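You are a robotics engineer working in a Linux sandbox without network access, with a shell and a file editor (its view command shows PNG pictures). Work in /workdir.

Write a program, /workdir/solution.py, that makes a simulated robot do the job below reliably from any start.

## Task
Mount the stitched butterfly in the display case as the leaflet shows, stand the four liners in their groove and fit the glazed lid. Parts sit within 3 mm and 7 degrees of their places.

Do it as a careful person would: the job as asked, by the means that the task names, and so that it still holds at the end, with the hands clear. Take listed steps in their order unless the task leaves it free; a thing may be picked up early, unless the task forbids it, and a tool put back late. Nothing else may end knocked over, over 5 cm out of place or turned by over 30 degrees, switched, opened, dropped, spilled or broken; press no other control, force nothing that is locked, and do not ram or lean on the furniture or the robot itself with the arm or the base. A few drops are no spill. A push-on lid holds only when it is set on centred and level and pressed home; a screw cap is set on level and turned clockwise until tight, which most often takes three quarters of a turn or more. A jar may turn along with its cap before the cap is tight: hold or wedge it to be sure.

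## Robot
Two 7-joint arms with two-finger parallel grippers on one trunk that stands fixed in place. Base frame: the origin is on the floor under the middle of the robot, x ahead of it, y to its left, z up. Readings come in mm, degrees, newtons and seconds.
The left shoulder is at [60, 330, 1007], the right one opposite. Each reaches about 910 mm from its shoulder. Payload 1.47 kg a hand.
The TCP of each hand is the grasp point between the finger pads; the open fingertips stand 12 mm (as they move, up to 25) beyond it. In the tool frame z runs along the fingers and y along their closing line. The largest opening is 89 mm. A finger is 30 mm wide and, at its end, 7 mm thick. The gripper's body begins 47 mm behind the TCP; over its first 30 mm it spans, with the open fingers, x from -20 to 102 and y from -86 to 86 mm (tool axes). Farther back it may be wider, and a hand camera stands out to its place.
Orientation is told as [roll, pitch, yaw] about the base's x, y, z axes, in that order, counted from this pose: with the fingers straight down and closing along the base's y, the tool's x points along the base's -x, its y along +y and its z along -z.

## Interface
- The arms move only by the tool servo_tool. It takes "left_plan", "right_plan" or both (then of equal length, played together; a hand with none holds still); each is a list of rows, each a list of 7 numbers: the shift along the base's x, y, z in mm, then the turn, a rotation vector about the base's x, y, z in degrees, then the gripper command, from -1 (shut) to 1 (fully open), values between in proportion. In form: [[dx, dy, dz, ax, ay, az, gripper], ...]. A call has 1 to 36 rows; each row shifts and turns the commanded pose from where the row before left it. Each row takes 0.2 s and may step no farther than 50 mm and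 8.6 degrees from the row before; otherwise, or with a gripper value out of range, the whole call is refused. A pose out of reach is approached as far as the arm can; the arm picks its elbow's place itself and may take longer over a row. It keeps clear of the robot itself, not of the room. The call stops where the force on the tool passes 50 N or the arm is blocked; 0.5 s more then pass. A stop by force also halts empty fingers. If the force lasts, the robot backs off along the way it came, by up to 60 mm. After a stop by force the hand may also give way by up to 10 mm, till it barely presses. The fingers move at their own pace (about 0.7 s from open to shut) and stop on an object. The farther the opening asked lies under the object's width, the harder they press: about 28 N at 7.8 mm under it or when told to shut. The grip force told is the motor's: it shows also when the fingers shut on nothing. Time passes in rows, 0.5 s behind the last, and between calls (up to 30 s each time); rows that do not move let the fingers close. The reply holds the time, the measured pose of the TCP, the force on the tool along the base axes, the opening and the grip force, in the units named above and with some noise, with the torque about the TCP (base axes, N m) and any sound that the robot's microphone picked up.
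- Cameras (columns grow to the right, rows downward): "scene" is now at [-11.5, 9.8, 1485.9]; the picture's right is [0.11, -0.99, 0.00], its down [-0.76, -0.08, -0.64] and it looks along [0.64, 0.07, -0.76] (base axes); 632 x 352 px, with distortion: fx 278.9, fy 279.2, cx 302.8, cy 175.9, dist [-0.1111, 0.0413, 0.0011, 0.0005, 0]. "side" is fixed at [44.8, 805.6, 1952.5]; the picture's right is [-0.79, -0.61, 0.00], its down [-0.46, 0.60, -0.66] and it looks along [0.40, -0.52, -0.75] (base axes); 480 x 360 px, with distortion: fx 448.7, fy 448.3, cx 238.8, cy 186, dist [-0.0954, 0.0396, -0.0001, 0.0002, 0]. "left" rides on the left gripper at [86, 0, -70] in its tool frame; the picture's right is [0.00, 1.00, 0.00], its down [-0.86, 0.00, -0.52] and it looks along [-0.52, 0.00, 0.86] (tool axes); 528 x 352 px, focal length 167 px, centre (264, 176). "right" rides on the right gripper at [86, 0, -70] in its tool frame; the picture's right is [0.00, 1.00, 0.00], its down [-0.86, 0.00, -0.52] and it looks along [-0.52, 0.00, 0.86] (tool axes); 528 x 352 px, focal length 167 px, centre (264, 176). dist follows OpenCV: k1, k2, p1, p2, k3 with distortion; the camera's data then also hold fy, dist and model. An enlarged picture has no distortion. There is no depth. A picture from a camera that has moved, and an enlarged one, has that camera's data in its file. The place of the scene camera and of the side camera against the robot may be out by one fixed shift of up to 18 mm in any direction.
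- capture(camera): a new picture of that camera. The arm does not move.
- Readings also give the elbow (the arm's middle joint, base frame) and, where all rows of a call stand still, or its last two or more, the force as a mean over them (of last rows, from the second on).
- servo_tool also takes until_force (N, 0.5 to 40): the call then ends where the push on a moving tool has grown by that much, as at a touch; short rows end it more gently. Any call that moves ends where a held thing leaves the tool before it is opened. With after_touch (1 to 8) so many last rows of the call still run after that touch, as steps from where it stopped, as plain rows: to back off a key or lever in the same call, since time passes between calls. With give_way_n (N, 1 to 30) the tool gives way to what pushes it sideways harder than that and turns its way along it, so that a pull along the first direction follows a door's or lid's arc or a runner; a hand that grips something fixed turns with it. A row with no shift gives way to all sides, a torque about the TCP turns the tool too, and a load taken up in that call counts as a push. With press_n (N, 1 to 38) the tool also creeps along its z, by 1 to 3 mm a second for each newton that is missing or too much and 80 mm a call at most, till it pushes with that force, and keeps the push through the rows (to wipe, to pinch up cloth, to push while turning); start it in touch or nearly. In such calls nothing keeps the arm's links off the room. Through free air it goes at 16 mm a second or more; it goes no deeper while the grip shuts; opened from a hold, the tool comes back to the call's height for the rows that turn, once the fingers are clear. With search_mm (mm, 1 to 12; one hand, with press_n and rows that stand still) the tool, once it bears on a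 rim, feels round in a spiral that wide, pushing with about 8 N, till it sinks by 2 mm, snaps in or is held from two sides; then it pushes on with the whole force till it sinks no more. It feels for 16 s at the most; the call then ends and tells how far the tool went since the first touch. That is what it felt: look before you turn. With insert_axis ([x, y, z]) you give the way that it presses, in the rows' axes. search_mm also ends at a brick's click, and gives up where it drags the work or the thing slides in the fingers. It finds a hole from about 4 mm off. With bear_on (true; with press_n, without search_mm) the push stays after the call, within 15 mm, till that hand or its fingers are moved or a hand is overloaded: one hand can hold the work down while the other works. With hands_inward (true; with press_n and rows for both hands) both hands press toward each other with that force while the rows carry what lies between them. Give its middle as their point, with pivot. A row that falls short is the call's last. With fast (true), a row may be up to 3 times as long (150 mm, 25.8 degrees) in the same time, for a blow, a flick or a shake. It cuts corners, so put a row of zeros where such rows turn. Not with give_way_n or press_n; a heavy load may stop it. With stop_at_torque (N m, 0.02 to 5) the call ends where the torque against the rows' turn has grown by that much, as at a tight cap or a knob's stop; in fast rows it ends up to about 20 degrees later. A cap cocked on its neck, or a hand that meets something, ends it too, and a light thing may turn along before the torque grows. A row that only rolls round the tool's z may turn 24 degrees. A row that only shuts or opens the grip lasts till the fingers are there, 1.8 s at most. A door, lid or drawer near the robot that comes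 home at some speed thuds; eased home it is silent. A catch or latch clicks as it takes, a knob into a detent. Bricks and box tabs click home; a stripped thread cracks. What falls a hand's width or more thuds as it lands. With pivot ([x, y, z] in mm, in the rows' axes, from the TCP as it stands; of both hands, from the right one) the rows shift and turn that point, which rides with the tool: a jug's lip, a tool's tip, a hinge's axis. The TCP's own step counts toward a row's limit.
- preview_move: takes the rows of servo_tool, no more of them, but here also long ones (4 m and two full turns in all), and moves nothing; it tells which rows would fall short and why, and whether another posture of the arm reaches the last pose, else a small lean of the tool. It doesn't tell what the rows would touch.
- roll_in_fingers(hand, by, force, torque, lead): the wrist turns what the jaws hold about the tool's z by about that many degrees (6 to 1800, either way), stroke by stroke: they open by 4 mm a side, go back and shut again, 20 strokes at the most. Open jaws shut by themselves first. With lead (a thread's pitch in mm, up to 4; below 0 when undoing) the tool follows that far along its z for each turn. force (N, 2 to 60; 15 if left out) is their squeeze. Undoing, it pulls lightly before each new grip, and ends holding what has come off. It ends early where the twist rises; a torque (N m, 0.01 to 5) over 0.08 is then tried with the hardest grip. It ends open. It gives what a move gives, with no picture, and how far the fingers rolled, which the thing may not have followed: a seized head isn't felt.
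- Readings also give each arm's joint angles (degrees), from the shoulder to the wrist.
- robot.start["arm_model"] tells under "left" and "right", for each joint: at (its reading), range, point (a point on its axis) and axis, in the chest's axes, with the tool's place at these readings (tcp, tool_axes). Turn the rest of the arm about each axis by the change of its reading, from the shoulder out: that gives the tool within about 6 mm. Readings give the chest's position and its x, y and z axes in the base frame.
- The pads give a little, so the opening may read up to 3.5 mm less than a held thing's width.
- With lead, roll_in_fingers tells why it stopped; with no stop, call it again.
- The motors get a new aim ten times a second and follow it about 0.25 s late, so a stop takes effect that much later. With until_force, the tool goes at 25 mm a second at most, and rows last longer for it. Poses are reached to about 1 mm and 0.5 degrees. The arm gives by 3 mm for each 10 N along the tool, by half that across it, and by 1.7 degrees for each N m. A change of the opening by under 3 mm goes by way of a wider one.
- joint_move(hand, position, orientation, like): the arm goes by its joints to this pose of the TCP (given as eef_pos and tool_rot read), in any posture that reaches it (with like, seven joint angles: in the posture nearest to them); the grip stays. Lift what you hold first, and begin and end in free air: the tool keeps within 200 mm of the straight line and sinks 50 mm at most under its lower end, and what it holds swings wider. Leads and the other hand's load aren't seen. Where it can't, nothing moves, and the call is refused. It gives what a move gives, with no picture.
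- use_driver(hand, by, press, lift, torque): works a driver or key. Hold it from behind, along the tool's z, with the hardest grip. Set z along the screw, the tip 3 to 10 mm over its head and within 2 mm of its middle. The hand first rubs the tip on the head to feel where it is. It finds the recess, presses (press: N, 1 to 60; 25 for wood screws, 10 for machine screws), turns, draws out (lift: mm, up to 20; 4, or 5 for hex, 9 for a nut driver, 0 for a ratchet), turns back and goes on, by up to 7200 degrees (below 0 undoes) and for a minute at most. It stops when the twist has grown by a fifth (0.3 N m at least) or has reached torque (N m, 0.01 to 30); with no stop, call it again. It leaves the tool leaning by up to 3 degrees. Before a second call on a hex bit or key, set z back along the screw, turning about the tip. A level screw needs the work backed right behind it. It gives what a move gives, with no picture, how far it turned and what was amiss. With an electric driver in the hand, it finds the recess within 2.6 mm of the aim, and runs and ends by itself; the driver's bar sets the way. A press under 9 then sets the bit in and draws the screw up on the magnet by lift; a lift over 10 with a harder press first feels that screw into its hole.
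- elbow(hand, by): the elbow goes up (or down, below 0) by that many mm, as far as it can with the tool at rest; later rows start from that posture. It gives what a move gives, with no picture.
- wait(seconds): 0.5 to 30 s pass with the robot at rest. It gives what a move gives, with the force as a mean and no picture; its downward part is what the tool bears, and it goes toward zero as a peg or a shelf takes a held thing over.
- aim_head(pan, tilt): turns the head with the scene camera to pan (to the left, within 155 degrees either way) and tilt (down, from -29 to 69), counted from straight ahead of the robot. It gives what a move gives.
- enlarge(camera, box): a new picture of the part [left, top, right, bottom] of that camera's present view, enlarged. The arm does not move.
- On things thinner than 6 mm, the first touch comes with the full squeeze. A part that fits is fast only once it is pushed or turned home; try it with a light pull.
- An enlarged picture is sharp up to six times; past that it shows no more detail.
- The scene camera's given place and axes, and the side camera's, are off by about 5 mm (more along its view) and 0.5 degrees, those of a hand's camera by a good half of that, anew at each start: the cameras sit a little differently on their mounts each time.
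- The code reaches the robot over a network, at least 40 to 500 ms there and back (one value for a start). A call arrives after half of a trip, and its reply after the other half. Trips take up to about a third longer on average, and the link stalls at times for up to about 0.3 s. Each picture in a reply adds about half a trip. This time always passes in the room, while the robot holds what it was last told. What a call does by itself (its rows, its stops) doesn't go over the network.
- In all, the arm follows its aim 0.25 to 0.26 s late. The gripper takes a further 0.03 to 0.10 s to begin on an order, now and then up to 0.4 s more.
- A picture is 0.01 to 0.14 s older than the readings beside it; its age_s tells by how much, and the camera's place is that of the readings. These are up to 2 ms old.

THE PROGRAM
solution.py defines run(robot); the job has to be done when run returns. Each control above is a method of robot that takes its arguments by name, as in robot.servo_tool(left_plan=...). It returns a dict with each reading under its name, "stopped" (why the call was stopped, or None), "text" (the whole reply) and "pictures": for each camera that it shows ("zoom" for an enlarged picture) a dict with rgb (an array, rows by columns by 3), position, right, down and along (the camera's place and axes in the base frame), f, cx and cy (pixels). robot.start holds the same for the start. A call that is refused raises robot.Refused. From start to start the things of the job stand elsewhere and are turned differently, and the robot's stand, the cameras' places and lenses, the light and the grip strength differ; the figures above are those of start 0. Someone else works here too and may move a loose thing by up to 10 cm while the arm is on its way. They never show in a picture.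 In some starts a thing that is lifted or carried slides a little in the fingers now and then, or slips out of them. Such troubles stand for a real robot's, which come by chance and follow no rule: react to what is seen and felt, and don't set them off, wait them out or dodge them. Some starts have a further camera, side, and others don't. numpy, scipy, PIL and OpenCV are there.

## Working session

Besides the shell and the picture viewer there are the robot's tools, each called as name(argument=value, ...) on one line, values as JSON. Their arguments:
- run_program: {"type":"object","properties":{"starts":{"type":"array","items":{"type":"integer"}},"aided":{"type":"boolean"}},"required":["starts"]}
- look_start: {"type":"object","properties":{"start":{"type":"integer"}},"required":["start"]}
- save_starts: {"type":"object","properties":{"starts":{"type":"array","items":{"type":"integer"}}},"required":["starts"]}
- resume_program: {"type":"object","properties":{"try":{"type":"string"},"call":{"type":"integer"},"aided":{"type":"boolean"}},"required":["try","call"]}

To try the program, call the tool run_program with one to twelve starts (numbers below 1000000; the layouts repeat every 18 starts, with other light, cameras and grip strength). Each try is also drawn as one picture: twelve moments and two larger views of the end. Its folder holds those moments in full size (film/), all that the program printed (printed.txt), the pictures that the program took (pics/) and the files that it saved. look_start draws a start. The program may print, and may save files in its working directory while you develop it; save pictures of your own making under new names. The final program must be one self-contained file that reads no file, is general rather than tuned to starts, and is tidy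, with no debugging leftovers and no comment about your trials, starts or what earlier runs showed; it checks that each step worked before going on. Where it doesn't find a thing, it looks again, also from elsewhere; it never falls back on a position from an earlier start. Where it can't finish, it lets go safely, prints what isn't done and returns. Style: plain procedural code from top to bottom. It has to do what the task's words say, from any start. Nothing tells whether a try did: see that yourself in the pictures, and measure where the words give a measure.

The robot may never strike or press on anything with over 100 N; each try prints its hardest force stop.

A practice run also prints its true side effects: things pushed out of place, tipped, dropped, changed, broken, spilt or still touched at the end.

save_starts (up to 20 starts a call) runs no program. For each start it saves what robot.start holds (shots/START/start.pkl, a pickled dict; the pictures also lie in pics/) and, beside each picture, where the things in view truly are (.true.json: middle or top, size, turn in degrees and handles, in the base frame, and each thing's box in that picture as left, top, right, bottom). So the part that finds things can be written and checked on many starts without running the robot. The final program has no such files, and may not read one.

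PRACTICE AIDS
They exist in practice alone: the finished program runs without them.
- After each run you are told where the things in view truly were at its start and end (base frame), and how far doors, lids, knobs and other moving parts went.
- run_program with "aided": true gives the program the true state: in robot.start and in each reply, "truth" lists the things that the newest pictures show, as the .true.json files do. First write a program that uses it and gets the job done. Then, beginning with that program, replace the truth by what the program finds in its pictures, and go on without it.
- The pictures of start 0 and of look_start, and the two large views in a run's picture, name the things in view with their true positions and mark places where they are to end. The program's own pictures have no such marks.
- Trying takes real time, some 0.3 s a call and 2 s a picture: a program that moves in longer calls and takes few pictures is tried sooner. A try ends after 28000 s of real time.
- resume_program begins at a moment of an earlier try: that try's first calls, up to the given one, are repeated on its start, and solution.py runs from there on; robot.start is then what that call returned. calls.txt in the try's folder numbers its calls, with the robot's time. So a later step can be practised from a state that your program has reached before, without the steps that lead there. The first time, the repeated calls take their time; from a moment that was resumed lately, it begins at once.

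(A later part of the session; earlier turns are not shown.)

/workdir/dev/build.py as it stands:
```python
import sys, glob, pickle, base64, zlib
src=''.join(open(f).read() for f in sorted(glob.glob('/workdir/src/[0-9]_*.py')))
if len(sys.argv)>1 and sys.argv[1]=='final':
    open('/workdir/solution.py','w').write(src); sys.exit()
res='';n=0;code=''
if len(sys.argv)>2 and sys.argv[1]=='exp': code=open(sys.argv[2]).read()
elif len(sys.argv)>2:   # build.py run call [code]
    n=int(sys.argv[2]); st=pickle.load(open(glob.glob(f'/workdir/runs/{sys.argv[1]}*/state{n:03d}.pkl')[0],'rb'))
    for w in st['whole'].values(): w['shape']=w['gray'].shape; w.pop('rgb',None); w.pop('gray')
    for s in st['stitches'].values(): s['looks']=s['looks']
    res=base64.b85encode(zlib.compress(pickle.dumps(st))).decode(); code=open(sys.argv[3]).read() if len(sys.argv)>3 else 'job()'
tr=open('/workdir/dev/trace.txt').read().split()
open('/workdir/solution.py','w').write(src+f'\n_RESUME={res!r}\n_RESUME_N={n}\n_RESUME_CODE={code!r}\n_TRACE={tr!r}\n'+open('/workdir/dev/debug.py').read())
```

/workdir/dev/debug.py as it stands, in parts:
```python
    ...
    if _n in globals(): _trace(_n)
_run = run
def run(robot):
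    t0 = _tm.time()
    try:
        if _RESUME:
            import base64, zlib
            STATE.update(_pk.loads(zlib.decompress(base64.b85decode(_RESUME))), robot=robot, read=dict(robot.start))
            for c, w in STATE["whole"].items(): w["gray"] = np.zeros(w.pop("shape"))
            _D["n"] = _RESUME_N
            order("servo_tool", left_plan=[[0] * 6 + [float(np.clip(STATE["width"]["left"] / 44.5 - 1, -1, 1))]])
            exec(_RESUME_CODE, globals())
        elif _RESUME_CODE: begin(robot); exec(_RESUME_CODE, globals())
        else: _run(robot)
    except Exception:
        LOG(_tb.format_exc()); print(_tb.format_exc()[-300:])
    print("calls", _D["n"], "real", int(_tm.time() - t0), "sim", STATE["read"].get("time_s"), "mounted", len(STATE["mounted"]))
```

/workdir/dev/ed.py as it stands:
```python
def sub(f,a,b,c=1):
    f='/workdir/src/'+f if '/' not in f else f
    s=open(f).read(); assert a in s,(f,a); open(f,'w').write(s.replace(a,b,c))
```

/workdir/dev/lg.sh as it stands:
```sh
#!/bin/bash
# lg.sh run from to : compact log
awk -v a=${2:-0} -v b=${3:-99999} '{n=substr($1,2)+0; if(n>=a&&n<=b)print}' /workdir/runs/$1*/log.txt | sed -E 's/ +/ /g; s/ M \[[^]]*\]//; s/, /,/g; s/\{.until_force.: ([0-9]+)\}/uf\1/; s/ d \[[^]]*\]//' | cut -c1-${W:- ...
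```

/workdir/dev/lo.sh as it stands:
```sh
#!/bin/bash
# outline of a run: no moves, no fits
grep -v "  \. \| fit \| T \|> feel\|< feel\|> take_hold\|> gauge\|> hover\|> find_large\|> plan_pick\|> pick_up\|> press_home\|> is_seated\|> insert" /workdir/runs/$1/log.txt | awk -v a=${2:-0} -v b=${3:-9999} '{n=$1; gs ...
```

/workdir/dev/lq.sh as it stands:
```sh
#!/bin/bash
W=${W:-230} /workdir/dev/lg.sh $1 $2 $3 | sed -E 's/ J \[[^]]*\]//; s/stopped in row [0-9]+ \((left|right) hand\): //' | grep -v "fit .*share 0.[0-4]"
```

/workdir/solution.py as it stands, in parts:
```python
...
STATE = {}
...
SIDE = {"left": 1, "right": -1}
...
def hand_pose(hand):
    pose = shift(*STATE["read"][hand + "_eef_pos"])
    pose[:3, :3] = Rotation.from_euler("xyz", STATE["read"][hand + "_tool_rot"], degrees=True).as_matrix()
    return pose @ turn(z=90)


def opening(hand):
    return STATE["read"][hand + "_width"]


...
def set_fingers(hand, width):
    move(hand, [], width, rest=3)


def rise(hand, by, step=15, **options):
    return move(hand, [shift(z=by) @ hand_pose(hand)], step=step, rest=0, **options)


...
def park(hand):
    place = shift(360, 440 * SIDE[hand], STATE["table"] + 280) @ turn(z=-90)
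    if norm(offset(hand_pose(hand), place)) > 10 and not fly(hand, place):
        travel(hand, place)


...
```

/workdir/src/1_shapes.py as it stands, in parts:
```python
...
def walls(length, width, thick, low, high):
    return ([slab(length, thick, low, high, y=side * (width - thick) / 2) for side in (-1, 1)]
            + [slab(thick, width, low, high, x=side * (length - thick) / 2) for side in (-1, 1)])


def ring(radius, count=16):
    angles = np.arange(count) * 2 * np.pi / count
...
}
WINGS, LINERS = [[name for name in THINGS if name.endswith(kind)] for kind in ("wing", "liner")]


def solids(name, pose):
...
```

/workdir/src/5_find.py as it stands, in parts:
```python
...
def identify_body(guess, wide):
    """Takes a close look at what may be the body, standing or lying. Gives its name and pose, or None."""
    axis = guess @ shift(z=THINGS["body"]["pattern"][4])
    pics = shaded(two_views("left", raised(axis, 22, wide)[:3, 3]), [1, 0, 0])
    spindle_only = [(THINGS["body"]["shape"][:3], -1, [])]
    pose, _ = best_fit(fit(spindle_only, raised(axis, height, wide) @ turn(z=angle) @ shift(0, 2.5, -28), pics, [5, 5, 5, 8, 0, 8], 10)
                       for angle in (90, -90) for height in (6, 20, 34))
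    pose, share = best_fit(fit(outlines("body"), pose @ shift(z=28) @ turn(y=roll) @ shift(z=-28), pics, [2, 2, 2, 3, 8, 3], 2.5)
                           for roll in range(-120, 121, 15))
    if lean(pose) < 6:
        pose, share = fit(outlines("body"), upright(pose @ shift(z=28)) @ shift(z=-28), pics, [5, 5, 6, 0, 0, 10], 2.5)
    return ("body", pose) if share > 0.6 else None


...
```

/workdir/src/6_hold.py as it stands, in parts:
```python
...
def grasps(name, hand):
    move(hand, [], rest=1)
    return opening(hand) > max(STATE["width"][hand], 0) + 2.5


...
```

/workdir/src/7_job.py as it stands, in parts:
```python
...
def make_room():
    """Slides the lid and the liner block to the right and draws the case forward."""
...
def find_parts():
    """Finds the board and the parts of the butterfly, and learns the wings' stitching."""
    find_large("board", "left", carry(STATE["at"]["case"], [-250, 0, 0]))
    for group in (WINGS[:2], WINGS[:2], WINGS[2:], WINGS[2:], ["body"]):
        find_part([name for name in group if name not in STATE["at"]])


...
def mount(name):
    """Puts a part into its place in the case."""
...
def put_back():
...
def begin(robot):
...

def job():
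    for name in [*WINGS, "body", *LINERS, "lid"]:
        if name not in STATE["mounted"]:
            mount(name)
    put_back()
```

```bash
cd /workdir/dev; cat > /tmp/ed1.py <<'EOF'
from ed import sub
sub('5_find.py','for height in (6, 20, 34))','for height in (6, 20, 36))')
sub('5_find.py','for roll in range(-120, 121, 15))','for roll in range(-180, 180, 15))')
sub('7_job.py','''def run(robot):
    begin(robot)
    try:
        make_room()
        find_parts()
        job()
    except Unfinished as reason:
        print("Not done:", reason)


def job():
    for name in [*WINGS, "body", *LINERS, "lid"]:
        if name not in STATE["mounted"]:
            mount(name)
    put_back()
''','''def let_go():
    """Lowers whatever a hand still holds onto what lies below it, and takes both hands away."""
    for hand in SIDE:
        if grasps(hand):
            rise(hand, STATE["table"] + 25 - hand_pose(hand)[2, 3], 5, until_force=4)
            set_fingers(hand, opening(hand) + 10)
        park(hand)


def run(robot):
    begin(robot)
    try:
        make_room()
        find_parts()
        for name in PARTS:
            mount(name)
        put_back()
    except (Unfinished, robot.Refused) as reason:
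        let_go()
        print("Stopped, because", reason)
        print("Not mounted:", ", ".join(name for name in PARTS if name not in STATE["mounted"]) or "nothing")
''')
sub('1_shapes.py','''for kind in ("wing", "liner")]
''','''for kind in ("wing", "liner")]
PARTS = [*WINGS, "body", *LINERS, "lid"]
''')
sub('1_shapes.py','''for side in (-1, 1)]



def housing''','''for side in (-1, 1)]


def housing''')
import re
for f in ('6_hold.py','7_job.py'):
    s=open('/workdir/src/'+f).read(); s=re.sub(r'grasps\(name, ','grasps(',s); open('/workdir/src/'+f,'w').write(s)
s=open('debug.py').read()
s=s.replace('_run = run\n','''def job():
    for name in PARTS:
        if name not in STATE["mounted"]: mount(name)
    put_back()
_run = run
''')
open('debug.py','w').write(s)
EOF
python3 /tmp/ed1.py; grep -n "grasps" ../src/*.py | head -20; python3 build.py; python3 -c "import ast;ast.parse(open('/workdir/solution.py').read())"; ls /workdir/runs | tail -8; nproc; df -h /workdir | tail -1
```

```text
../src/6_hold.py:53:def grasps(name, hand):
../src/6_hold.py:155:    if not grasps(name, giver) or not travel(taker, pose @ grip @ shift(z=80), width + 13):
../src/6_hold.py:168:        if not grasps(name, giver):
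../src/6_hold.py:190:        passed = hand_over(name, hand, inv(held), *grip) if grasps(name, hand) else None
../src/6_hold.py:206:    if grasps(name, hand):
../src/7_job.py:128:        if not grasps(name, hand) or not watch(name, hand, hand_pose(hand) @ held, spread):
../src/7_job.py:142:    if rise(hand, -20, 2, until_force=8) or not grasps(name, hand):
016_start8
017_start45
018_start45
019_start45
020_start18
020_start22
020_start28
020_start29
2
/dev/vda        252G  3.7G   78G   5% /Traceback (most recent call last):
  File "/tmp/ed1.py", line 1, in <module>
    from ed import sub
ModuleNotFoundError: No module named 'ed'
```

```bash
cd /workdir/dev; python3 - < /tmp/ed1.py; grep -n "grasps" ../src/*.py | head -20; python3 build.py; python3 -c "import ast;ast.parse(open('/workdir/solution.py').read())"
```

```text
../src/6_hold.py:53:def grasps(hand):
../src/6_hold.py:155:    if not grasps(giver) or not travel(taker, pose @ grip @ shift(z=80), width + 13):
../src/6_hold.py:168:        if not grasps(giver):
../src/6_hold.py:190:        passed = hand_over(name, hand, inv(held), *grip) if grasps(hand) else None
../src/6_hold.py:206:    if grasps(hand):
../src/7_job.py:128:        if not grasps(hand) or not watch(name, hand, hand_pose(hand) @ held, spread):
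../src/7_job.py:142:    if rise(hand, -20, 2, until_force=8) or not grasps(hand):
../src/7_job.py:264:        if grasps(hand):
```

run_program(starts=[108,120,122,124])

```text
start 108: the program ran to its end; ended at 951 s after 520 calls; force stops 0; side effects: none; picture: runs/021_start108/film.png
truly, at the start (base frame, mm): display case middle [782.0, 17.0, 756.0], turned -92.0 degrees; hind wing middle [571.0, 218.0, 755.0], turned -106.0 degrees; fore wing middle [664.0, 208.0, 759.0], turned -106.0 degrees; hind wing middle [607.0, 346.0, 755.0], turned -106.0 degrees; fore wing middle [692.0, 306.0, 759.0], turned -106.0 degrees; butterfly body middle [751.0, 273.0, 745.0], turned 165.0 degrees; long liner middle [663.0, 25.0, 763.0], turned -90.0 degrees; long liner middle [627.0, 25.0, 763.0], turned -90.0 degrees; short liner middle [591.0, 24.0, 763.0], turned -90.0 degrees; short liner middle [555.0, 24.0, 763.0], turned -90.0 degrees; glazed lid middle [633.0, -229.0, 754.0], turned -155.0 degrees; liner block middle [609.0, 25.0, 747.0], turned -90.0 degrees; wing board middle [634.0, 269.0, 747.0], turned -106.0 degrees
truly, at the end (base frame, mm): display case middle [781.0, 13.0, 756.0], turned -92.0 degrees; hind wing middle [761.0, 39.0, 755.0], turned -91.0 degrees; fore wing middle [805.0, 49.0, 759.0], turned -92.0 degrees; hind wing middle [760.0, -11.0, 755.0], turned -92.0 degrees; fore wing middle [803.0, -24.0, 759.0], turned -91.0 degrees; butterfly body middle [777.0, 13.0, 763.0], turned -93.0 degrees; long liner middle [847.0, 11.0, 763.0], turned -92.0 degrees; long liner middle [714.0, 15.0, 763.0], turned 88.0 degrees; short liner middle [783.0, 95.0, 763.0], turned -2.0 degrees; short liner middle [777.0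, -68.0, 763.0], turned -2.0 degrees; glazed lid middle [781.0, 13.0, 786.0], turned -92.0 degrees; wing board middle [632.0, 269.0, 747.0], turned -105.0 degrees
truly, parts that move: top drawer unit drawer slides from 0 (shut) to 455 (open) mm: 0 at the start, 0 to 0 on the way, 0 at the end
calls 520 real 1804 sim 950.5 mounted 10

start 120: the program ran to its end; ended at 811 s after 466 calls; force stops 0; side effects: none; picture: runs/021_start120/film.png
truly, at the start (base frame, mm): display case middle [637.0, -35.0, 756.0], turned -90.0 degrees; hind wing middle [436.0, 135.0, 755.0], turned -91.0 degrees; fore wing middle [619.0, 128.0, 753.0], turned 163.0 degrees; hind wing middle [438.0, 267.0, 755.0], turned -91.0 degrees; fore wing middle [530.0, 251.0, 759.0], turned -91.0 degrees; butterfly body middle [441.0, 201.0, 763.0], turned -91.0 degrees; long liner middle [508.0, -32.0, 763.0], turned -95.0 degrees; long liner middle [472.0, -29.0, 763.0], turned -95.0 degrees; short liner middle [436.0, -26.0, 763.0], turned -95.0 degrees; short liner middle [401.0, -23.0, 763.0], turned -95.0 degrees; glazed lid middle [472.0, -268.0, 754.0], turned -157.0 degrees; wing board middle [484.0, 200.0, 747.0], turned -91.0 degrees; liner block middle [454.0, -28.0, 747.0], turned -95.0 degrees; embroidery hoop middle [704.0, 238.0, 744.0], turned -20.0 degrees; lint roller middle [660.0, 460.0, 766.0], turned -85.0 degrees
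truly, at the end (base frame, mm): display case middle [634.0, -37.0, 756.0], turned -90.0 degrees; hind wing middle [615.0, -12.0, 755.0], turned -90.0 degrees; fore wing middle [658.0, -1.0, 759.0], turned -90.0 degrees; hind wing middle [614.0, -62.0, 755.0], turned -91.0 degrees; fore wing middle [657.0, -74.0, 759.0], turned -90.0 degrees; butterfly body middle [631.0, -37.0, 763.0], turned -90.0 degrees; long liner middle [701.0, -37.0, 763.0], turned -90.0 degrees; long liner middle [568.0, -37.0, 763.0], turned -90.0 degrees; short liner middle [635.0, 45.0, 763.0], turned 0.0 degrees; short liner middle [634.0, -119.0, 763.0], turned 0.0 degrees; glazed lid middle [635.0, -36.0, 786.0], turned -90.0 degrees; wing board middle [484.0, 201.0, 747.0], turned -91.0 degrees; lint roller middle [660.0, 460.0, 766.0], turned -85.0 degrees
calls 466 real 1619 sim 810.9 mounted 10

start 122: the program ran to its end; ended at 765 s after 443 calls; force stops 0; side effects: none; picture: runs/021_start122/film.png
truly, at the start (base frame, mm): display case middle [725.0, 82.0, 756.0], turned -90.0 degrees; hind wing middle [543.0, 243.0, 755.0], turned -91.0 degrees; fore wing middle [716.0, 261.0, 753.0], turned 0.0 degrees; hind wing middle [545.0, 375.0, 755.0], turned -91.0 degrees; fore wing middle [637.0, 360.0, 759.0], turned -91.0 degrees; butterfly body middle [547.0, 309.0, 763.0], turned -91.0 degrees; long liner middle [612.0, 65.0, 763.0], turned -90.0 degrees; long liner middle [576.0, 65.0, 763.0], turned -90.0 degrees; short liner middle [540.0, 65.0, 763.0], turned -90.0 degrees; short liner middle [504.0, 65.0, 763.0], turned -90.0 degrees; glazed lid middle [595.0, -196.0, 754.0], turned -102.0 degrees; liner block middle [558.0, 65.0,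 747.0], turned -90.0 degrees; wing board middle [590.0, 309.0, 747.0], turned -91.0 degrees
truly, at the end (base frame, mm): display case middle [722.0, 75.0, 756.0], turned -90.0 degrees; hind wing middle [702.0, 99.0, 755.0], turned -90.0 degrees; fore wing middle [745.0, 111.0, 759.0], turned -92.0 degrees; hind wing middle [702.0, 50.0, 755.0], turned -91.0 degrees; fore wing middle [745.0, 38.0, 759.0], turned -90.0 degrees; butterfly body middle [719.0, 74.0, 763.0], turned -90.0 degrees; long liner middle [788.0, 74.0, 763.0], turned -90.0 degrees; long liner middle [655.0, 75.0, 763.0], turned -90.0 degrees; short liner middle [722.0, 157.0, 763.0], turned 0.0 degrees; short liner middle [721.0, -7.0, 763.0], turned -1.0 degrees; glazed lid middle [722.0, 75.0, 786.0], turned -90.0 degrees; wing board middle [591.0, 309.0, 747.0], turned -91.0 degrees
calls 443 real 1530 sim 765.1 mounted 10

start 124: the program ran to its end; ended at 620 s after 369 calls; force stops 0; side effects: none; picture: runs/021_start124/film.png
truly, at the start (base frame, mm): display case middle [678.0, 19.0, 756.0], turned -91.0 degrees; hind wing middle [484.0, 209.0, 755.0], turned -92.0 degrees; fore wing middle [666.0, 169.0, 753.0], turned -27.0 degrees; hind wing middle [490.0, 341.0, 755.0], turned -92.0 degrees; fore wing middle [581.0, 322.0, 759.0], turned -92.0 degrees; butterfly body middle [490.0, 275.0, 763.0], turned -92.0 degrees; long liner middle [561.0, -49.0, 763.0], turned -93.0 degrees; long liner middle [525.0, -47.0, 763.0], turned -93.0 degrees; short liner middle [489.0, -44.0, 763.0], turned -93.0 degrees; short liner middle [453.0, -42.0, 763.0], turned -93.0 degrees; glazed lid middle [559.0, -323.0, 754.0], turned -178.0 degrees; wing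 board middle [533.0, 273.0, 747.0], turned -92.0 degrees; liner block middle [507.0, -46.0, 747.0], turned -93.0 degrees
truly, at the end (base frame, mm): display case middle [675.0, -31.0, 756.0], turned -98.0 degrees; hind wing middle [659.0, -4.0, 755.0], turned -98.0 degrees; fore wing middle [704.0, 2.0, 759.0], turned -98.0 degrees; hind wing middle [652.0, -52.0, 755.0], turned -99.0 degrees; fore wing middle [693.0, -70.0, 759.0], turned -98.0 degrees; butterfly body middle [672.0, -31.0, 763.0], turned -98.0 degrees; long liner middle [741.0, -40.0, 763.0], turned -98.0 degrees; long liner middle [609.0, -21.0, 763.0], turned -98.0 degrees; short liner middle [686.0, 50.0, 763.0], turned -8.0 degrees; short liner middle [663.0, -112.0, 763.0], turned -8.0 degrees; glazed lid middle [675.0, -30.0, 786.0], turned -98.0 degrees; wing board middle [533.0, 273.0, 747.0], turned -92.0 degrees; lint roller middle [710.0, 510.0, 766.0], turned -85.0 degrees
calls 369 real 1284 sim 619.8 mounted 10
```

View /workdir/runs/021_start124/film.png

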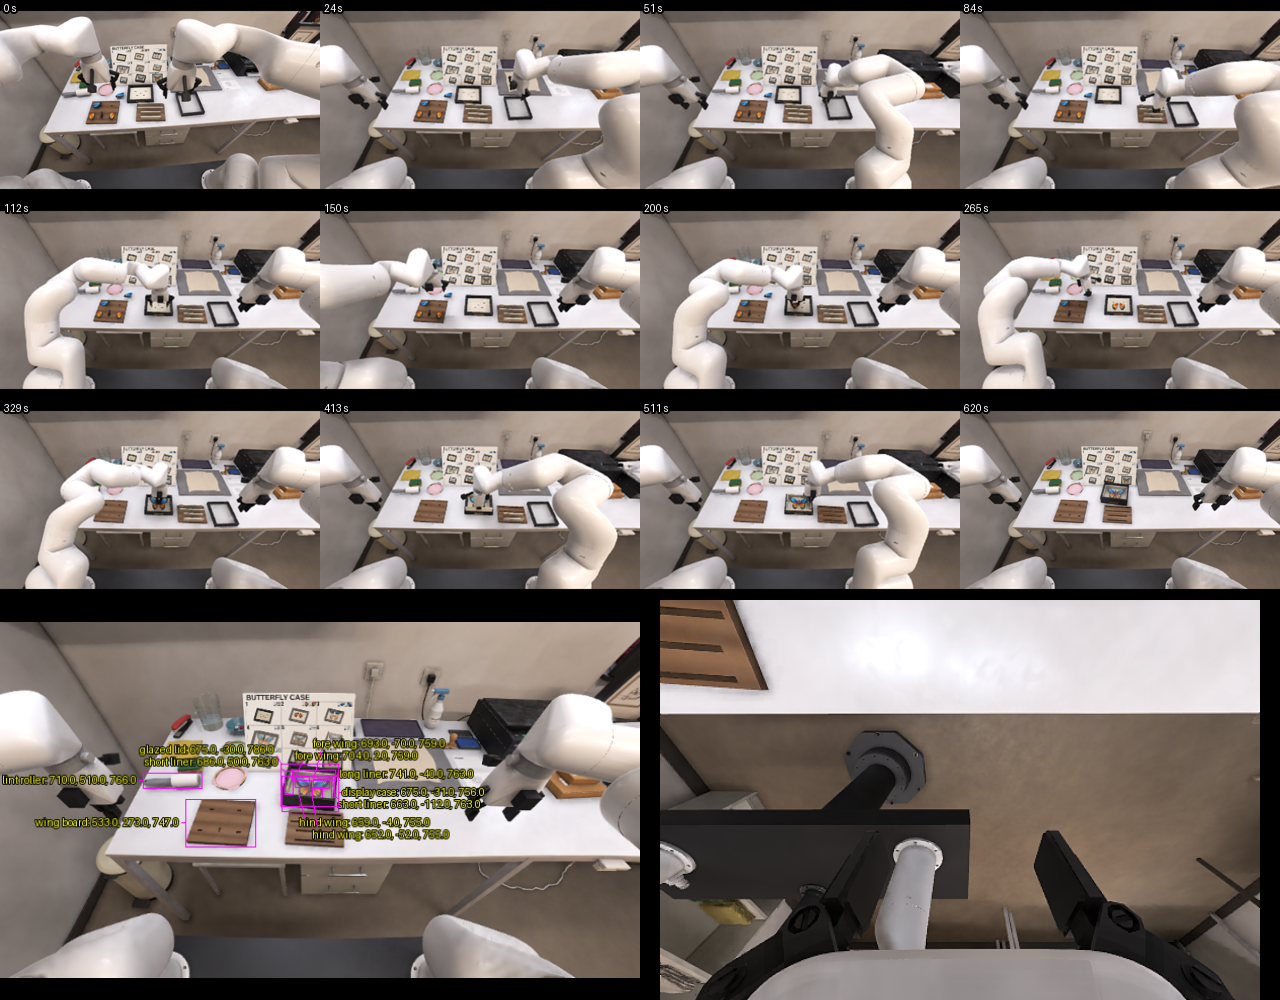

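```bash
cd /workdir/dev; W=200 ./lq.sh 021_start124 345 380; for s in 108 120 122; do echo == $s; ./lo.sh 021_start$s | grep -v "^\[[0-9]*\] < \(hover\|gauge\|take_hold\|find_large\)" | head -90; done
```

```text
[345] . r 15 [ 0.1 -0.8 -27.7] g0 uf15 (661.2,-56.5,824.4|-1.7,0.2) F [-0.4,-1.2,1.2] w 0.0 22.9 TOUCH
[345] < feel 0.10 
[345] > feel right (588.8,35.9,800.0|-1.7,0.0) 15 9
[346] . r 5 [-72.4 92.4 11.2] g0 (587.8,36.2,833.9|-1.8,0.3) F [-0.1,-0.4,0.8] w 0.0 22.7
[347] . r 14 [ 1. -0.3 -25.8] g0 uf15 (589.1,35.5,824.3|-1.8,0.4) F [-0.3,0.4,1.4] w 0.0 22.8 TOUCH
[347] < feel 0.00 
[347] > feel right (581.8,-145.0,800.0|-1.8,0.0) 15 9
[348] . r 7 [ -7.3 -180.5 11.3] g0 (580.6,-145.4,833.9|-1.8,0.5) F [-0.9,0.3,0.5] w 0.0 22.9
[349] . r 14 [ 1.2 0.4 -25.8] g0 uf15 (582.1,-145.2,824.4|-1.6,0.2) F [0.2,-0.2,1.3] w 0.0 22.0 TOUCH
[349] < feel 0.10 
[349] > feel right (509.8,-51.6,800.0|-1.6,0.0) 15 9
[350] . r 5 [-72.3 93.6 11.2] g0 (509.3,-50.2,835.2|-1.5,0.2) F [-0.5,-0.3,0.4] w 0.0 22.5
[351] . r 15 [ 0.5 -1.4 -27.1] g0 uf15 (510.0,-51.6,824.2|-1.6,0.0) F [-0.7,-0.7,1.7] w 0.0 22.7 TOUCH
[351] < feel -0.10 
[352] . r 3 [ 0. 0. 35.] g0 (510.2,-51.9,859.4|-1.6,0.3) F [0.7,-0.5,-0.3] w 0.0 22.9
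[352] < press_home True 
[352] > is_seated lid right
[354] fit lid [354,353] (586.5,-53.0,772.4|-92.1,0.0) share 0.69
[355] fit case [355,353] (586.6,-53.8,740.0|-92.2,0.0) share 0.97
[355] < is_seated True [-0.72 -0.12 0.35 0.01 0.01 0.08]
[355] > put_back
[355] > push case right (0.0,-96.0,6.0|0.0,0.0) (677.3,18.9,740.0|-91.8,0.0)
[356] . r 14 [-27.6 2.1 -30.2] g70 (482.0,-49.9,829.2|-92.3,0.2) F [-0.3,-0.2,-0.2] w 70.5 0.0
[357] . r 15 [ 0.6 0.1 -65. ] g70 uf8 (482.0,-49.8,764.9|-92.3,0.2) F [0.1,-0.2,0.3] w 69.9 0.0
[358] . r 27 [99.3 71.6 -0.7] g70 uf20 (582.2,21.9,763.7|-91.6,0.3) F [0.0,0.3,-0.7] w 70.5 0.4
[359] . r 7 [-8.2 0. 65. ] g70 (574.2,22.0,829.3|-91.5,0.4) F [0.6,-0.5,-1.1] w 70.5 0.2
[359] > find_large block right [ 505.11 -274.99 740. ]
[360] . r 10 [-150.1 -296.6 87.6] g89 (422.6,-274.5,916.3|-89.9,18.1) F [-0.4,0.2,-0.8] w 88.7 0.1
[361] fit block [361] (505.2,-275.0,740.0|-94.5,0.0) share 1.00
[361] < find_large (505.2,-275.0,740.0|-94.5,0.0) 
[361] > push block right (111.0,0.0,4.0|90.0,0.0) (506.0,-45.8,740.0|-93.7,0.0)
[362] . r 15 [ 73.3 -119.2 -89.1] g70 (496.0,-394.1,827.2|-4.6,0.1) F [0.0,0.8,0.1] w 70.0 0.0
[363] . r 15 [ -0.1 0.4 -65. ] g70 uf8 (496.6,-394.8,762.8|-4.6,0.0) F [-0.2,0.2,0.8] w 70.0 0.0
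[364] . r 36 [ 1.6 178.5 -0.6] g70 uf20 (496.2,-215.5,762.0|-3.7,0.1) F [-0.3,-0.5,0.2] w 70.0 0.2
[365] . r 13 [ 0.6 59.8 0. ] g70 uf20 (496.1,-154.9,761.9|-3.6,0.1) F [-0.1,0.7,-0.3] w 70.0 0.1
[366] . r 7 [-0.6 -7.9 65. ] g70 (496.0,-163.5,827.3|-3.7,0.1) F [0.9,-0.1,-0.9] w 70.0 0.1
[366] > find_large block right [503.11 -44.16 740. ]
[367] . r 16 [-73.9 119.7 89.6] g89 (421.1,-43.2,917.3|-89.8,18.3) F [0.0,0.4,-0.3] w 88.8 0.0
[368] fit block [368] (506.1,-44.9,740.0|-94.0,0.0) share 1.00
[368] < find_large (506.1,-44.9,740.0|-94.0,0.0) 
[369] . joint_move [-21.3,-31.4,0.8,137.0,0.7,74.3,-20.7] (359.8,-440.1,1020.3|-90.1,0.3) t 619.8
== 108
[2] > make_room
[5] > measure_table
[11] > calibrate right lid
[34] > slide lid [right] [[(-50.0,-75.5,43.8|90.0,0.0),9],[(-50.0,-75.5,43.8|-90.0,0.0),9],[(0.0,-75.5,43.8|90.0,0.0),9]] [(603.0,
[44] > slide block [right] [[(0.0,-18.0,54.7|90.0,0.0),6],[(0.0,-18.0,54.7|-90.0,0.0),6]] [(608.8,25.1,740.0|-89.3,0.0),(608.8,-20
[56] > slide case [right] [[(-50.0,-75.0,46.8|90.0,0.0),10],[(-50.0,-75.0,46.8|-90.0,0.0),10],[(0.0,-75.0,46.8|90.0,0.0),10]] [(77
[67] > calibrate left case
[78] > calibrate_head
[81] > find_parts
[83] > find_part [left hind wing,right hind wing]
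[85] > identify_wing [left hind wing,right hind wing] (571.9,213.2,740.0|-180.0,0.0)
[89] < identify_wing [left hind wing,(571.9,218.3,746.8|-105.2,0.3)] 
[89] > find_part [right hind wing]
[91] > identify_wing [right hind wing] (609.9,347.2,740.0|-10.0,0.0)
[95] < identify_wing [right hind wing,(607.7,345.4,746.7|-105.2,0.2)] 
[95] > find_part [left fore wing,right fore wing]
[97] > identify_wing [left fore wing,right fore wing] (663.9,209.2,740.0|-150.0,0.0)
[101] < identify_wing [left fore wing,(662.9,209.5,747.3|-105.0,0.1)] 
[101] > find_part [right fore wing]
[103] > identify_wing [right fore wing] (691.9,307.2,740.0|-65.0,0.0)
[107] < identify_wing [right fore wing,(690.0,305.6,747.2|-105.8,0.4)] 
[107] > find_part [body]
[109] > identify_body (677.9,287.2,740.0|-45.0,0.0) pic
[113] > identify_body (747.9,267.2,740.0|-105.0,0.0) pic
[117] < identify_body [body,(733.7,273.9,752.6|164.9,103.4)] 
[117] > mount left hind wing
[124] < pick_up [left,(1.7,-4.4,-35.6|8.5,0.0)] 
[136] < insert True 
[140] < is_seated True [-0.38 0.56 0.57 0.17 -0.09 0.04]
[140] > mount right hind wing
[147] < pick_up [left,(-1.7,-5.1,-36.7|-8.5,0.0)] 
[155] < insert True 
[159] < is_seated True [-0.19 0.22 0.49 0.05 0. 0.19]
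[159] > mount left fore wing
[165] < pick_up [left,(1.9,1.0,-44.7|-48.0,0.0)] 
[176] < insert True 
[180] < is_seated True [ 0.21 -0.02 1.11 0.04 0.17 -0.18]
[180] > mount right fore wing
[188] < pick_up [left,(-1.9,1.5,-44.9|48.0,0.0)] 
[198] < insert True 
[202] < is_seated True [ 0.04 -0.06 1.14 0.2 -0.12 0. ]
[202] > mount body
[202] < plan_pick [left,[[(18.7,-2.5,24.6|90.0,105.0),55.30],[(0.0,-0.0,-8.7|0.0,180.0),8],[(0.0,0.0,48.3|0.0,0.0),10]]] 
[211] > hand_over body left (18.2,-2.5,24.4|90.0,105.0) (0.0,-0.0,-8.7|0.0,180.0) 8
[222] < hand_over (-0.0,-2.1,-9.7|0.0,180.0) 
[223] > hand_over body right (-0.0,2.1,-9.7|0.0,180.0) (0.0,0.0,48.3|0.0,0.0) 10
[236] < hand_over (0.0,-0.5,-48.0|0.0,0.0) 
[238] < pick_up [left,(0.0,-0.5,-48.0|0.0,0.0)] 
[252] < insert True 
[257] < press_home True 
[259] < is_seated True [-0.36 -0.64 0. 0. 0.79 -1.12]
[259] > mount far liner
[270] < pick_up [right,(0.0,0.7,-52.8|-90.0,0.0)] 
[284] < insert True 
[289] < press_home True 
[291] < is_seated True [-0.03 0.4 0. 0. 0. 0.02]
[291] > mount near liner
[295] < pick_up [None,None] 
[295] > find_loose_liner near liner
[353] < find_loose_liner (627.2,-208.9,744.4|91.9,1.1) 
[353] < plan_pick [right,[[(0.0,0.0,52.7|-90.0,0.0),6]]] 
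[360] < pick_up [right,(0.0,-0.3,-52.0|90.0,0.0)] 
[397] < insert True 
[402] < press_home True 
[404] < is_seated True [ 1.81 -0.7 0. 0. 0. 0.16]
[404] > mount left liner
[412] < pick_up [right,(0.0,-0.6,-52.8|90.0,0.0)] 
[428] < insert True 
[433] < press_home True 
[435] < is_seated True [-1.13 0. 0. 0. 0. 0.67]
[435] > mount right liner
[444] < pick_up [right,(0.0,0.0,-51.9|90.0,0.0)] 
[458] < insert True 
[463] < press_home True 
[465] < is_seated True [-0.28 -0.2 0. 0. 0. 0.07]
[465] > mount lid
[474] < pick_up [right,(75.5,0.6,-42.7|-90.0,0.0)] 
[491] < insert True 
[502] < press_home True 
[505] < is_seated True [-0.3 0.42 -0.66 0.22 0.07 0.06]
[505] > put_back
[505] > push case right (0.0,-96.0,6.0|0.0,0.0) (781.5,17.0,740.0|-91.6,0.0)
[512] > push block right (111.0,0.0,4.0|90.0,0.0) (608.8,25.1,740.0|-89.3,0.0)
== 120
[2] > make_room
[5] > measure_table
[10] > calibrate right lid
[22] > slide lid [right] [[(-50.0,-75.5,43.8|90.0,0.0),9],[(-50.0,-75.5,43.8|-90.0,0.0),9],[(0.0,-75.5,43.8|90.0,0.0),9]] [(471.7,
[32] > slide block [right] [[(0.0,-18.0,54.7|90.0,0.0),6],[(0.0,-18.0,54.7|-90.0,0.0),6]] [(453.9,-27.9,740.1|-94.9,0.0),(453.9,-2
[43] > slide case [right] [[(-50.0,-75.0,46.8|90.0,0.0),10],[(-50.0,-75.0,46.8|-90.0,0.0),10],[(0.0,-75.0,46.8|90.0,0.0),10]] [(62
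[53] > calibrate left case
[66] > calibrate_head
[69] > find_parts
[71] > find_part [left hind wing,right hind wing]
[73] > identify_wing [left hind wing,right hind wing] (440.1,270.2,740.1|-180.0,0.0)
[77] < identify_wing [right hind wing,(438.8,267.7,746.4|-90.8,0.3)] 
[77] > find_part [left hind wing]
[79] > identify_wing [left hind wing] (438.1,132.2,740.1|-180.0,0.0)
[83] < identify_wing [left hind wing,(436.9,135.7,746.3|-90.8,0.3)] 
[83] > find_part [left fore wing,right fore wing]
[85] > identify_wing [left fore wing,right fore wing] (528.1,250.2,740.1|-45.0,0.0)
[89] < identify_wing [right fore wing,(528.8,250.1,746.7|-91.2,0.5)] 
[89] > find_part [left fore wing]
[91] > identify_wing [left fore wing] (618.1,128.2,740.1|-65.0,0.0)
[95] < identify_wing [left fore wing,(619.3,129.3,739.8|163.4,0.5)] 
[95] > find_part [body]
[97] > identify_body (438.1,200.2,740.1|-180.0,0.0) pic
[101] < identify_body [body,(442.8,201.8,746.8|-90.9,0.0)] 
[101] > mount left hind wing
[109] < pick_up [left,(1.7,-5.6,-34.7|8.5,0.0)] 
[121] < insert True 
[125] < is_seated True [-0.38 0.07 0.06 0.16 -0.24 -0.81]
[125] > mount right hind wing
[132] < pick_up [left,(-1.7,-4.9,-35.6|-8.5,0.0)] 
[142] < insert True 
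[146] < is_seated True [ 0.21 -0.29 -0.24 0.15 -0.05 -0.71]
[146] > mount left fore wing
[153] < pick_up [left,(1.9,2.0,-43.7|-48.0,0.0)] 
[164] < insert True 
[168] < is_seated True [ 0.14 -0.34 0.38 0.23 0.03 0.24]
[168] > mount right fore wing
[176] < pick_up [left,(-1.9,1.4,-45.2|48.0,0.0)] 
[189] < insert True 
[193] < is_seated True [-0.43 -0.53 0.38 0. -0.24 -0.16]
[193] > mount body
[200] < pick_up [left,(0.0,-0.6,-48.6|0.0,0.0)] 
[215] < insert True 
[220] < press_home True 
[222] < is_seated True [ 0.19 -0.49 -0. 0. -0.14 -0.06]
[222] > mount far liner
[233] < pick_up [right,(0.0,-0.4,-53.5|-90.0,0.0)] 
[258] < insert True 
[263] < press_home True 
[265] < is_seated True [-0.13 0.23 0. 0. 0. 0.06]
[265] > mount near liner
[273] < pick_up [right,(0.0,-0.5,-53.3|-90.0,0.0)] 
[306] < insert True 
[311] < press_home True 
[313] < is_seated True [-0.1 -0.67 0. 0. 0. -0.14]
[313] > mount left liner
[317] < pick_up [None,None] 
[317] > find_loose_liner left liner
[323] < find_loose_liner (433.0,-260.4,745.1|-94.9,3.0) 
[323] < plan_pick [right,[[(0.0,0.0,52.7|90.0,0.0),6]]] 
[331] < pick_up [right,(0.0,1.5,-52.4|-90.0,0.0)] 
[374] < insert True 
[379] < press_home True 
[381] < is_seated True [-2.11 -0.1 0. 0. 0. 0.08]
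[381] > mount right liner
[389] < pick_up [right,(0.0,0.1,-53.6|90.0,0.0)] 
[408] < insert True 
[414] < press_home True 
[416] < is_seated True [-1.28 -0.56 0. 0. 0. 0.01]
[416] > mount lid
[426] < pick_up [right,(75.5,-0.0,-42.2|-90.0,0.0)] 
[438] < insert True 
[449] < press_home True 
[452] < is_seated True [-0.87 0.77 -0.21 0.15 -0.01 0.06]
[452] > put_back
[452] > push case right (0.0,-96.0,6.0|0.0,0.0) (636.5,-35.2,740.1|-90.1,0.0)
[458] > push block right (111.0,0.0,4.0|90.0,0.0) (453.9,-27.9,740.1|-94.9,0.0)
== 122
[2] > make_room
[5] > measure_table
[10] > calibrate right lid
[22] > slide lid [right] [[(-50.0,-75.5,43.8|90.0,0.0),9],[(-50.0,-75.5,43.8|-90.0,0.0),9],[(0.0,-75.5,43.8|90.0,0.0),9]] [(577.0,
[34] > slide block [right] [[(0.0,-18.0,54.7|90.0,0.0),6],[(0.0,-18.0,54.7|-90.0,0.0),6]] [(558.0,64.4,739.9|-90.0,0.0),(558.0,-15
[45] > slide case [right] [[(-50.0,-75.0,46.8|90.0,0.0),10],[(-50.0,-75.0,46.8|-90.0,0.0),10],[(0.0,-75.0,46.8|90.0,0.0),10]] [(71
[57] > calibrate left case
[69] > calibrate_head
[72] > find_parts
[74] > find_part [left hind wing,right hind wing]
[76] > identify_wing [left hind wing,right hind wing] (545.3,240.5,739.9|-180.0,0.0)
[80] < identify_wing [left hind wing,(544.5,242.7,746.4|-90.6,0.1)] 
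[80] > find_part [right hind wing]
[82] > identify_wing [right hind wing] (547.3,376.5,739.9|-180.0,0.0)
[86] < identify_wing [right hind wing,(545.8,374.6,747.0|-90.4,0.3)] 
[86] > find_part [left fore wing,right fore wing]
[88] > identify_wing [left fore wing,right fore wing] (637.3,358.5,739.9|-50.0,0.0)
[92] < identify_wing [right fore wing,(635.7,357.6,746.5|-91.2,0.2)] 
[92] > find_part [left fore wing]
[94] > identify_wing [left fore wing] (713.3,260.5,739.9|-45.0,0.0)
[98] < identify_wing [left fore wing,(714.8,259.1,741.0|0.4,0.3)] 
[98] > find_part [body]
[100] > identify_body (549.3,308.5,739.9|-180.0,0.0) pic
[104] < identify_body [body,(550.1,308.6,747.2|-90.7,0.0)] 
[104] > mount left hind wing
[111] < pick_up [left,(1.7,-4.7,-35.3|8.5,0.0)] 
[120] < insert True 
[124] < is_seated True [-0.41 0.17 0.49 -0.09 0.01 -0. ]
[124] > mount right hind wing
[131] < pick_up [left,(-1.7,-4.1,-36.5|-8.5,0.0)] 
[141] < insert True 
[145] < is_seated True [-0.35 0.04 0.95 -0.08 0.03 -0. ]
[145] > mount left fore wing
[152] < pick_up [left,(-1.9,-1.3,-44.1|132.0,0.0)] 
[160] < insert True 
[164] < is_seated True [ 0.07 -0.31 1.22 -0.02 -0.13 -1.5 ]
[164] > mount right fore wing
[172] < pick_up [left,(-1.9,1.0,-44.5|48.0,0.0)] 
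[183] < insert True 
[187] < is_seated True [ 0.59 0.06 0.95 -0.07 -0.14 -0.09]
[187] > mount body
[194] < pick_up [left,(0.0,0.4,-49.4|0.0,0.0)] 
[207] < insert True 
[212] < press_home True 
[214] < is_seated True [ 0.68 -0.58 0. 0.01 -1.12 0.22]
[214] > mount far liner
[226] < pick_up [right,(0.0,-0.3,-53.8|-90.0,0.0)] 
[271] < insert True 
[276] < press_home True 
[278] < is_seated True [-0.46 1.27 0. 0. 0. 0.45]
[278] > mount near liner
[287] < pick_up [right,(0.0,0.2,-52.5|-90.0,0.0)] 
[303] < insert True 
[308] < press_home True 
[310] < is_seated True [ 0.13 -1.63 0. 0. 0. -0.78]
[310] > mount left liner
[318] < pick_up [right,(0.0,-0.2,-52.5|90.0,0.0)] 
[335] < insert True 
[340] < press_home True 
[342] < is_seated True [ 0.14 0.69 0. 0. 0. -0.14]
[342] > mount right liner
[350] < pick_up [right,(0.0,-0.2,-53.0|90.0,0.0)] 
[385] < insert True 
[390] < press_home True 
[392] < is_seated True [-0.26 -0.07 0. 0. 0. -0.05]
[392] > mount lid
[403] < pick_up [right,(75.5,0.3,-41.6|-90.0,0.0)] 
[415] < insert True 
[426] < press_home True 
[429] < is_seated True [-0.86 0.6 -0.48 0.04 -0.02 -0.02]
[429] > put_back
[429] > push case right (0.0,-96.0,6.0|0.0,0.0) (725.0,81.6,739.9|-90.1,0.0)
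[435] > push block right (111.0,0.0,4.0|90.0,0.0) (558.0,64.4,739.9|-90.0,0.0)
```

```bash
cd /workdir/dev; W=200 ./lg.sh 021_start108 291 302 | sed -E 's/ J \[[^]]*\]//'; echo; W=200 ./lg.sh 021_start120 313 323 | sed -E 's/ J \[[^]]*\]//' | head -30; echo; W=200 ./lq.sh 021_start122 226 271
```

```text
[291] fit case [291] (584.9,8.8,740.0|-90.8,0.0) share 0.86
[291] < is_seated True [-0.03 0.4 0. 0. 0. 0.02]
[291] > mount near liner
[291] > find_large block right [ 607.82 -208.77 740. ]
[292] . r 15 [-125. -216.7 76.3] g89 (528.2,-208.6,917.8|-90.0,17.9) F [0.2,-0.6,-0.3] w 88.8 0.0
[293] fit block [293] (599.8,-209.2,740.0|-88.0,0.0) share 0.85
[293] < find_large (599.8,-209.2,740.0|-88.0,0.0) 
[293] > pick_up near liner
[293] > take_hold near liner right (0.0,0.0,52.7|90.0,0.0) 6 True
[294] . r 16 [ 89.6 0.1 -100.6] g19 (617.3,-208.6,817.4|1.9,0.4) F [-0.2,-0.8,-0.2] w 18.6 0.0
[295] fit nearliner [295] (618.1,-207.0,744.5|-88.0,3.0) share 0.47
[295] < take_hold False 
[295] < pick_up [None,None] 
[295] > find_loose_liner near liner
[296] . r 16 [-87.4 0.1 67.3] g89 (528.5,-209.3,884.3|-90.0,19.8) F [0.6,-0.6,0.7] w 88.7 0.0
[298] . r 3 [77.4 0.8 20.1] g89 (606.9,-207.5,901.3|-90.0,3.9) F [0.9,-0.2,-1.1] w 88.7 0.1
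[300] . r 10 [ 6.8 -12.2 3.1] g89 (614.4,-219.7,907.8|-19.9,4.2) F [0.4,0.6,-0.1] w 88.7 0.1
[302] . r 12 [-84.5 11.2 -23.1] g89 (529.7,-208.7,884.9|-89.9,19.9) F [0.3,-0.6,0.4] w 88.7 0.1

[313] fit case [313] (591.1,-43.0,740.1|-90.8,0.0) share 0.97
[313] < is_seated True [-0.1 -0.67 0. 0. 0. -0.14]
[313] > mount left liner
[313] > find_large block right [ 453.71 -260.93 740.1 ]
[314] . r 15 [-154.8 -219. 76.1] g89 (372.2,-260.6,918.6|-89.9,18.0) F [-0.6,0.8,-0.9] w 88.9 0.0
[315] fit block [315] (445.0,-260.5,740.1|-94.3,0.0) share 0.87
[315] < find_large (445.0,-260.5,740.1|-94.3,0.0) 
[315] > pick_up left liner
[315] > take_hold left liner right (0.0,0.0,52.7|-90.0,0.0) 6 True
[316] . r 17 [ 54.9 1.5 -101.3] g19 (427.1,-257.1,815.9|175.4,0.1) F [0.4,-0.4,0.8] w 18.9 0.0
[317] fit leftliner [317] (424.5,-263.9,744.7|-94.9,6.2) share 0.40
[317] < take_hold False 
[317] < pick_up [None,None] 
[317] > find_loose_liner left liner
[318] . r 17 [-87.8 -1.8 69. ] g89 (339.2,-261.5,884.2|-89.9,20.1) F [-0.9,-0.3,-0.5] w 88.8 0.0
[320] . r 4 [76.1 2.6 20.3] g89 (413.9,-257.8,908.3|-89.8,3.8) F [-1.1,-1.0,-1.1] w 88.8 0.0
[322] . r 10 [ 9. -12.4 -3.8] g89 (423.6,-270.6,902.4|-20.0,4.2) F [0.4,0.4,0.0] w 88.8 0.0
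[323] < find_loose_liner (433.0,-260.4,745.1|-94.9,3.0) 
[323] > pick_up left liner
[323] > plan_pick left liner
[323] < plan_pick [right,[[(0.0,0.0,52.7|90.0,0.0),6]]] 
[323] > take_hold left liner right (0.0,0.0,52.7|90.0,0.0) 6 False

[226] . r 5 [-0.1 -0. 14. ] g0 (611.2,-159.0,812.2|1.2,0.6) F [-0.3,0.8,-0.8] w 6.2 27.3
[226] < pick_up [right,(0.0,-0.3,-53.8|-90.0,0.0)] 
[226] > insert far liner right (0.0,-0.3,-53.8|-90.0,0.0)
[226] > gauge far liner right (0.0,-0.3,-53.8|-90.0,0.0) (0.0,75.0,32.0|0.0,0.0)
[226] > hover far liner right (0.0,-0.3,-53.8|-90.0,0.0) (0.0,75.0,32.0|0.0,0.0)
[227] . r 15 [ 22.3 216.2 21.5] g0 (632.4,58.8,832.9|0.7,0.2) F [-0.6,-0.1,-0.1] w 6.2 26.7
[228] . r 1 [0. 0. 0.] g0 (632.4,58.7,832.9|0.7,0.2) F [0.0,-0.3,-1.2] w 6.2 27.0
[229] fit case [229] (558.5,56.2,739.9|-89.5,0.0) share 0.83
[229] < hover (0.0,-0.3,-53.8|-90.0,0.0) [ 0. -0.26 -53.81 -0. -0. -90. ]
[230] . r 3 [ 1. -1.6 0.8] g0 (633.4,57.8,833.8|0.7,0.4) F [-0.2,-0.5,-0.7] w 6.2 27.2
[231] . r 10 [ 0. 0. -20.] g0 uf8 (634.6,57.1,824.9|0.7,0.4) F [-0.1,1.3,0.4] w 6.2 27.2 TOUCH
[232] . r 1 [0. 0. 0.] g0 (633.8,56.8,825.1|0.7,0.4) F [0.2,0.3,-0.2] w 6.2 27.1
[234] fit case [234] (558.1,56.1,739.9|-89.6,0.0) share 0.70
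[235] . r 1 [0. 0. 3.] g0 (633.6,57.1,828.7|0.7,0.3) F [-0.6,0.0,-0.5] w 6.2 27.5
[235] < gauge (0.1,-0.4,-53.2|-90.3,0.4) [ 0.08 -0.36 -53.2 0.24 -0.39 -90.27]
[236] . r 4 [-10. -0.3 -1.6] g0 (624.0,56.8,826.6|0.7,0.3) F [0.6,-0.2,0.1] w 6.2 27.2
[237] . r 7 [ 0. 0. -14.] g0 uf5 (623.9,56.9,821.0|0.7,0.4) F [-0.9,-0.3,-0.6] w 6.2 27.2 TOUCH
[238] . r 1 [ 0. 0. 12.1] g0 (624.5,56.0,833.2|0.3,0.6) F [0.6,-0.8,-0.1] w 6.2 26.9
[238] > gauge far liner right (0.1,-0.4,-53.2|-90.3,0.4) (0.0,75.0,32.0|0.0,0.0)
[238] > hover far liner right (0.1,-0.4,-53.2|-90.3,0.4) (0.0,75.0,32.0|0.0,0.0)
[239] . r 4 [ 8.9 0.9 -0.1] g0 (633.7,57.8,832.9|0.9,0.4) F [0.1,0.3,-0.4] w 6.2 27.6
[240] . r 1 [0. 0. 0.] g0 (633.7,57.7,833.0|0.9,0.4) F [-0.4,1.2,-0.5] w 6.2 27.4
[241] fit case [241] (558.2,55.7,739.9|-89.6,0.0) share 0.81
[241] < hover (0.1,-0.4,-53.2|-90.3,0.4) [ 0.08 -0.36 -53.2 0.24 -0.39 -90.27]
[242] . r 3 [-0.3 -1.2 0.1] g0 (632.6,56.9,833.1|0.3,0.5) F [0.3,-0.4,0.3] w 6.2 27.1
[243] . r 10 [ 0. 0. -20.] g0 uf8 (633.0,55.9,824.6|0.5,0.4) F [-0.5,0.2,0.7] w 6.2 27.3 TOUCH
[244] . r 1 [0. 0. 0.] g0 (632.2,57.4,824.8|0.5,0.2) F [0.4,-0.4,0.4] w 6.2 27.0
[246] fit case [246] (558.4,55.8,739.9|-89.8,0.0) share 0.66
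[247] . r 1 [0. 0. 3.] g0 (632.2,57.1,826.4|0.5,0.4) F [0.1,0.3,-0.6] w 6.2 27.5
[247] < gauge (-0.1,-0.4,-52.9|-90.5,0.2) [ -0.14 -0.36 -52.9 0.24 -0.08 -90.47]
[248] . r 4 [-8.3 -0.6 0.4] g0 (624.3,55.9,827.2|0.5,0.3) F [0.3,-0.2,-0.1] w 6.2 27.1
[249] . r 3 [-0.4 0.6 -0.4] g0 (624.2,57.1,826.3|1.0,0.4) F [-0.5,-0.4,-0.4] w 6.2 27.1
[250] . r 3 [-0.3 -0.6 0.5] g0 (623.6,55.7,826.9|0.5,0.3) F [0.5,-0.7,-0.4] w 6.2 27.2
[251] . r 3 [ 0.3 0.8 -0.1] g0 (623.9,56.3,827.1|0.5,0.4) F [-0.2,0.3,-0.8] w 6.2 27.3
[252] . r 7 [ 0. 0. -14.] g0 uf5 (623.2,55.9,822.0|0.6,0.3) F [0.0,-0.2,0.3] w 6.2 27.7 TOUCH
[253] . r 1 [ 0. 0. 10.8] g0 (622.4,55.1,833.0|0.6,0.3) F [-0.2,0.1,-0.4] w 6.2 27.1
[253] > gauge far liner right (-0.1,-0.4,-52.9|-90.5,0.2) (0.0,75.0,32.0|0.0,0.0)
[253] > hover far liner right (-0.1,-0.4,-52.9|-90.5,0.2) (0.0,75.0,32.0|0.0,0.0)
[254] . r 4 [11.3 1.4 -0.2] g0 (636.2,57.2,834.0|0.6,0.6) F [-0.3,-0.1,-0.7] w 6.2 27.8
[255] . r 1 [0. 0. 0.] g0 (636.0,57.3,834.2|0.6,0.6) F [1.0,0.8,-0.7] w 6.2 27.9
[256] fit case [256] (557.9,55.4,739.9|-89.8,0.0) share 0.76
[256] < hover (-0.1,-0.4,-52.9|-90.5,0.2) [ -0.14 -0.36 -52.9 0.24 -0.08 -90.47]
[257] . r 3 [-2.7 -1.2 -1.4] g0 (633.2,55.3,832.1|0.6,0.2) F [0.1,-0.9,-0.1] w 6.2 27.1
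[258] . r 10 [ 0. 0. -20.] g0 uf8 (633.5,58.0,824.3|0.5,0.6) F [0.2,0.7,0.9] w 6.2 27.1 TOUCH
[259] . r 1 [0. 0. 0.] g0 (632.8,57.6,824.7|1.0,0.2) F [0.6,-0.6,1.0] w 6.2 27.2
[261] fit case [261] (558.3,55.6,739.9|-89.8,0.0) share 0.77
[262] . r 1 [0. 0. 3.] g0 (632.5,57.7,827.2|1.0,0.2) F [-0.2,0.5,-0.4] w 6.2 27.6
[262] < gauge (0.2,-0.4,-52.8|-90.2,0.2) [ 0.2 -0.36 -52.8 -0.08 -0.24 -90.16]
[263] . r 4 [-9.1 -1.7 -0.5] g0 (623.1,55.4,826.6|0.2,0.4) F [0.0,-0.4,0.6] w 6.2 27.2
[264] . r 3 [0.3 0.6 0.1] g0 (623.2,55.3,826.6|0.2,0.4) F [-0.5,0.4,-0.3] w 6.2 27.3
[265] . r 3 [0.2 0.7 0.1] g0 (624.1,56.7,826.6|0.7,0.3) F [-0.5,0.0,-0.5] w 6.2 27.2
[266] . r 3 [-0.7 -0.7 0.1] g0 (623.2,55.5,827.6|0.2,0.4) F [-0.2,0.7,-0.2] w 6.2 27.0
[267] . r 3 [ 0.2 0.5 -0.9] g0 (623.8,55.4,825.9|0.2,0.4) F [-0.7,-0.1,-0.4] w 6.2 27.1
[268] . r 3 [-0.4 0.6 0.8] g0 (623.8,56.5,827.2|0.2,0.2) F [0.1,-0.1,0.2] w 6.2 27.7
[269] . r 7 [ 0. 0. -14.] g0 uf5 (622.3,57.1,812.6|0.2,0.2) F [-1.5,-1.0,-0.4] w 6.2 27.0
[270] . r 6 [ 3.3 -1.1 -2.9] g0 (627.4,55.7,810.2|0.4,0.2) F [-0.7,-0.3,-1.2] w 6.2 26.9
[271] . r 12 [ 0. 0. -17.] g0 uf20 (627.8,55.9,796.9|0.6,0.6) F [-1.6,-2.2,4.9] w 6.2 27.4
[271] < insert True 
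```

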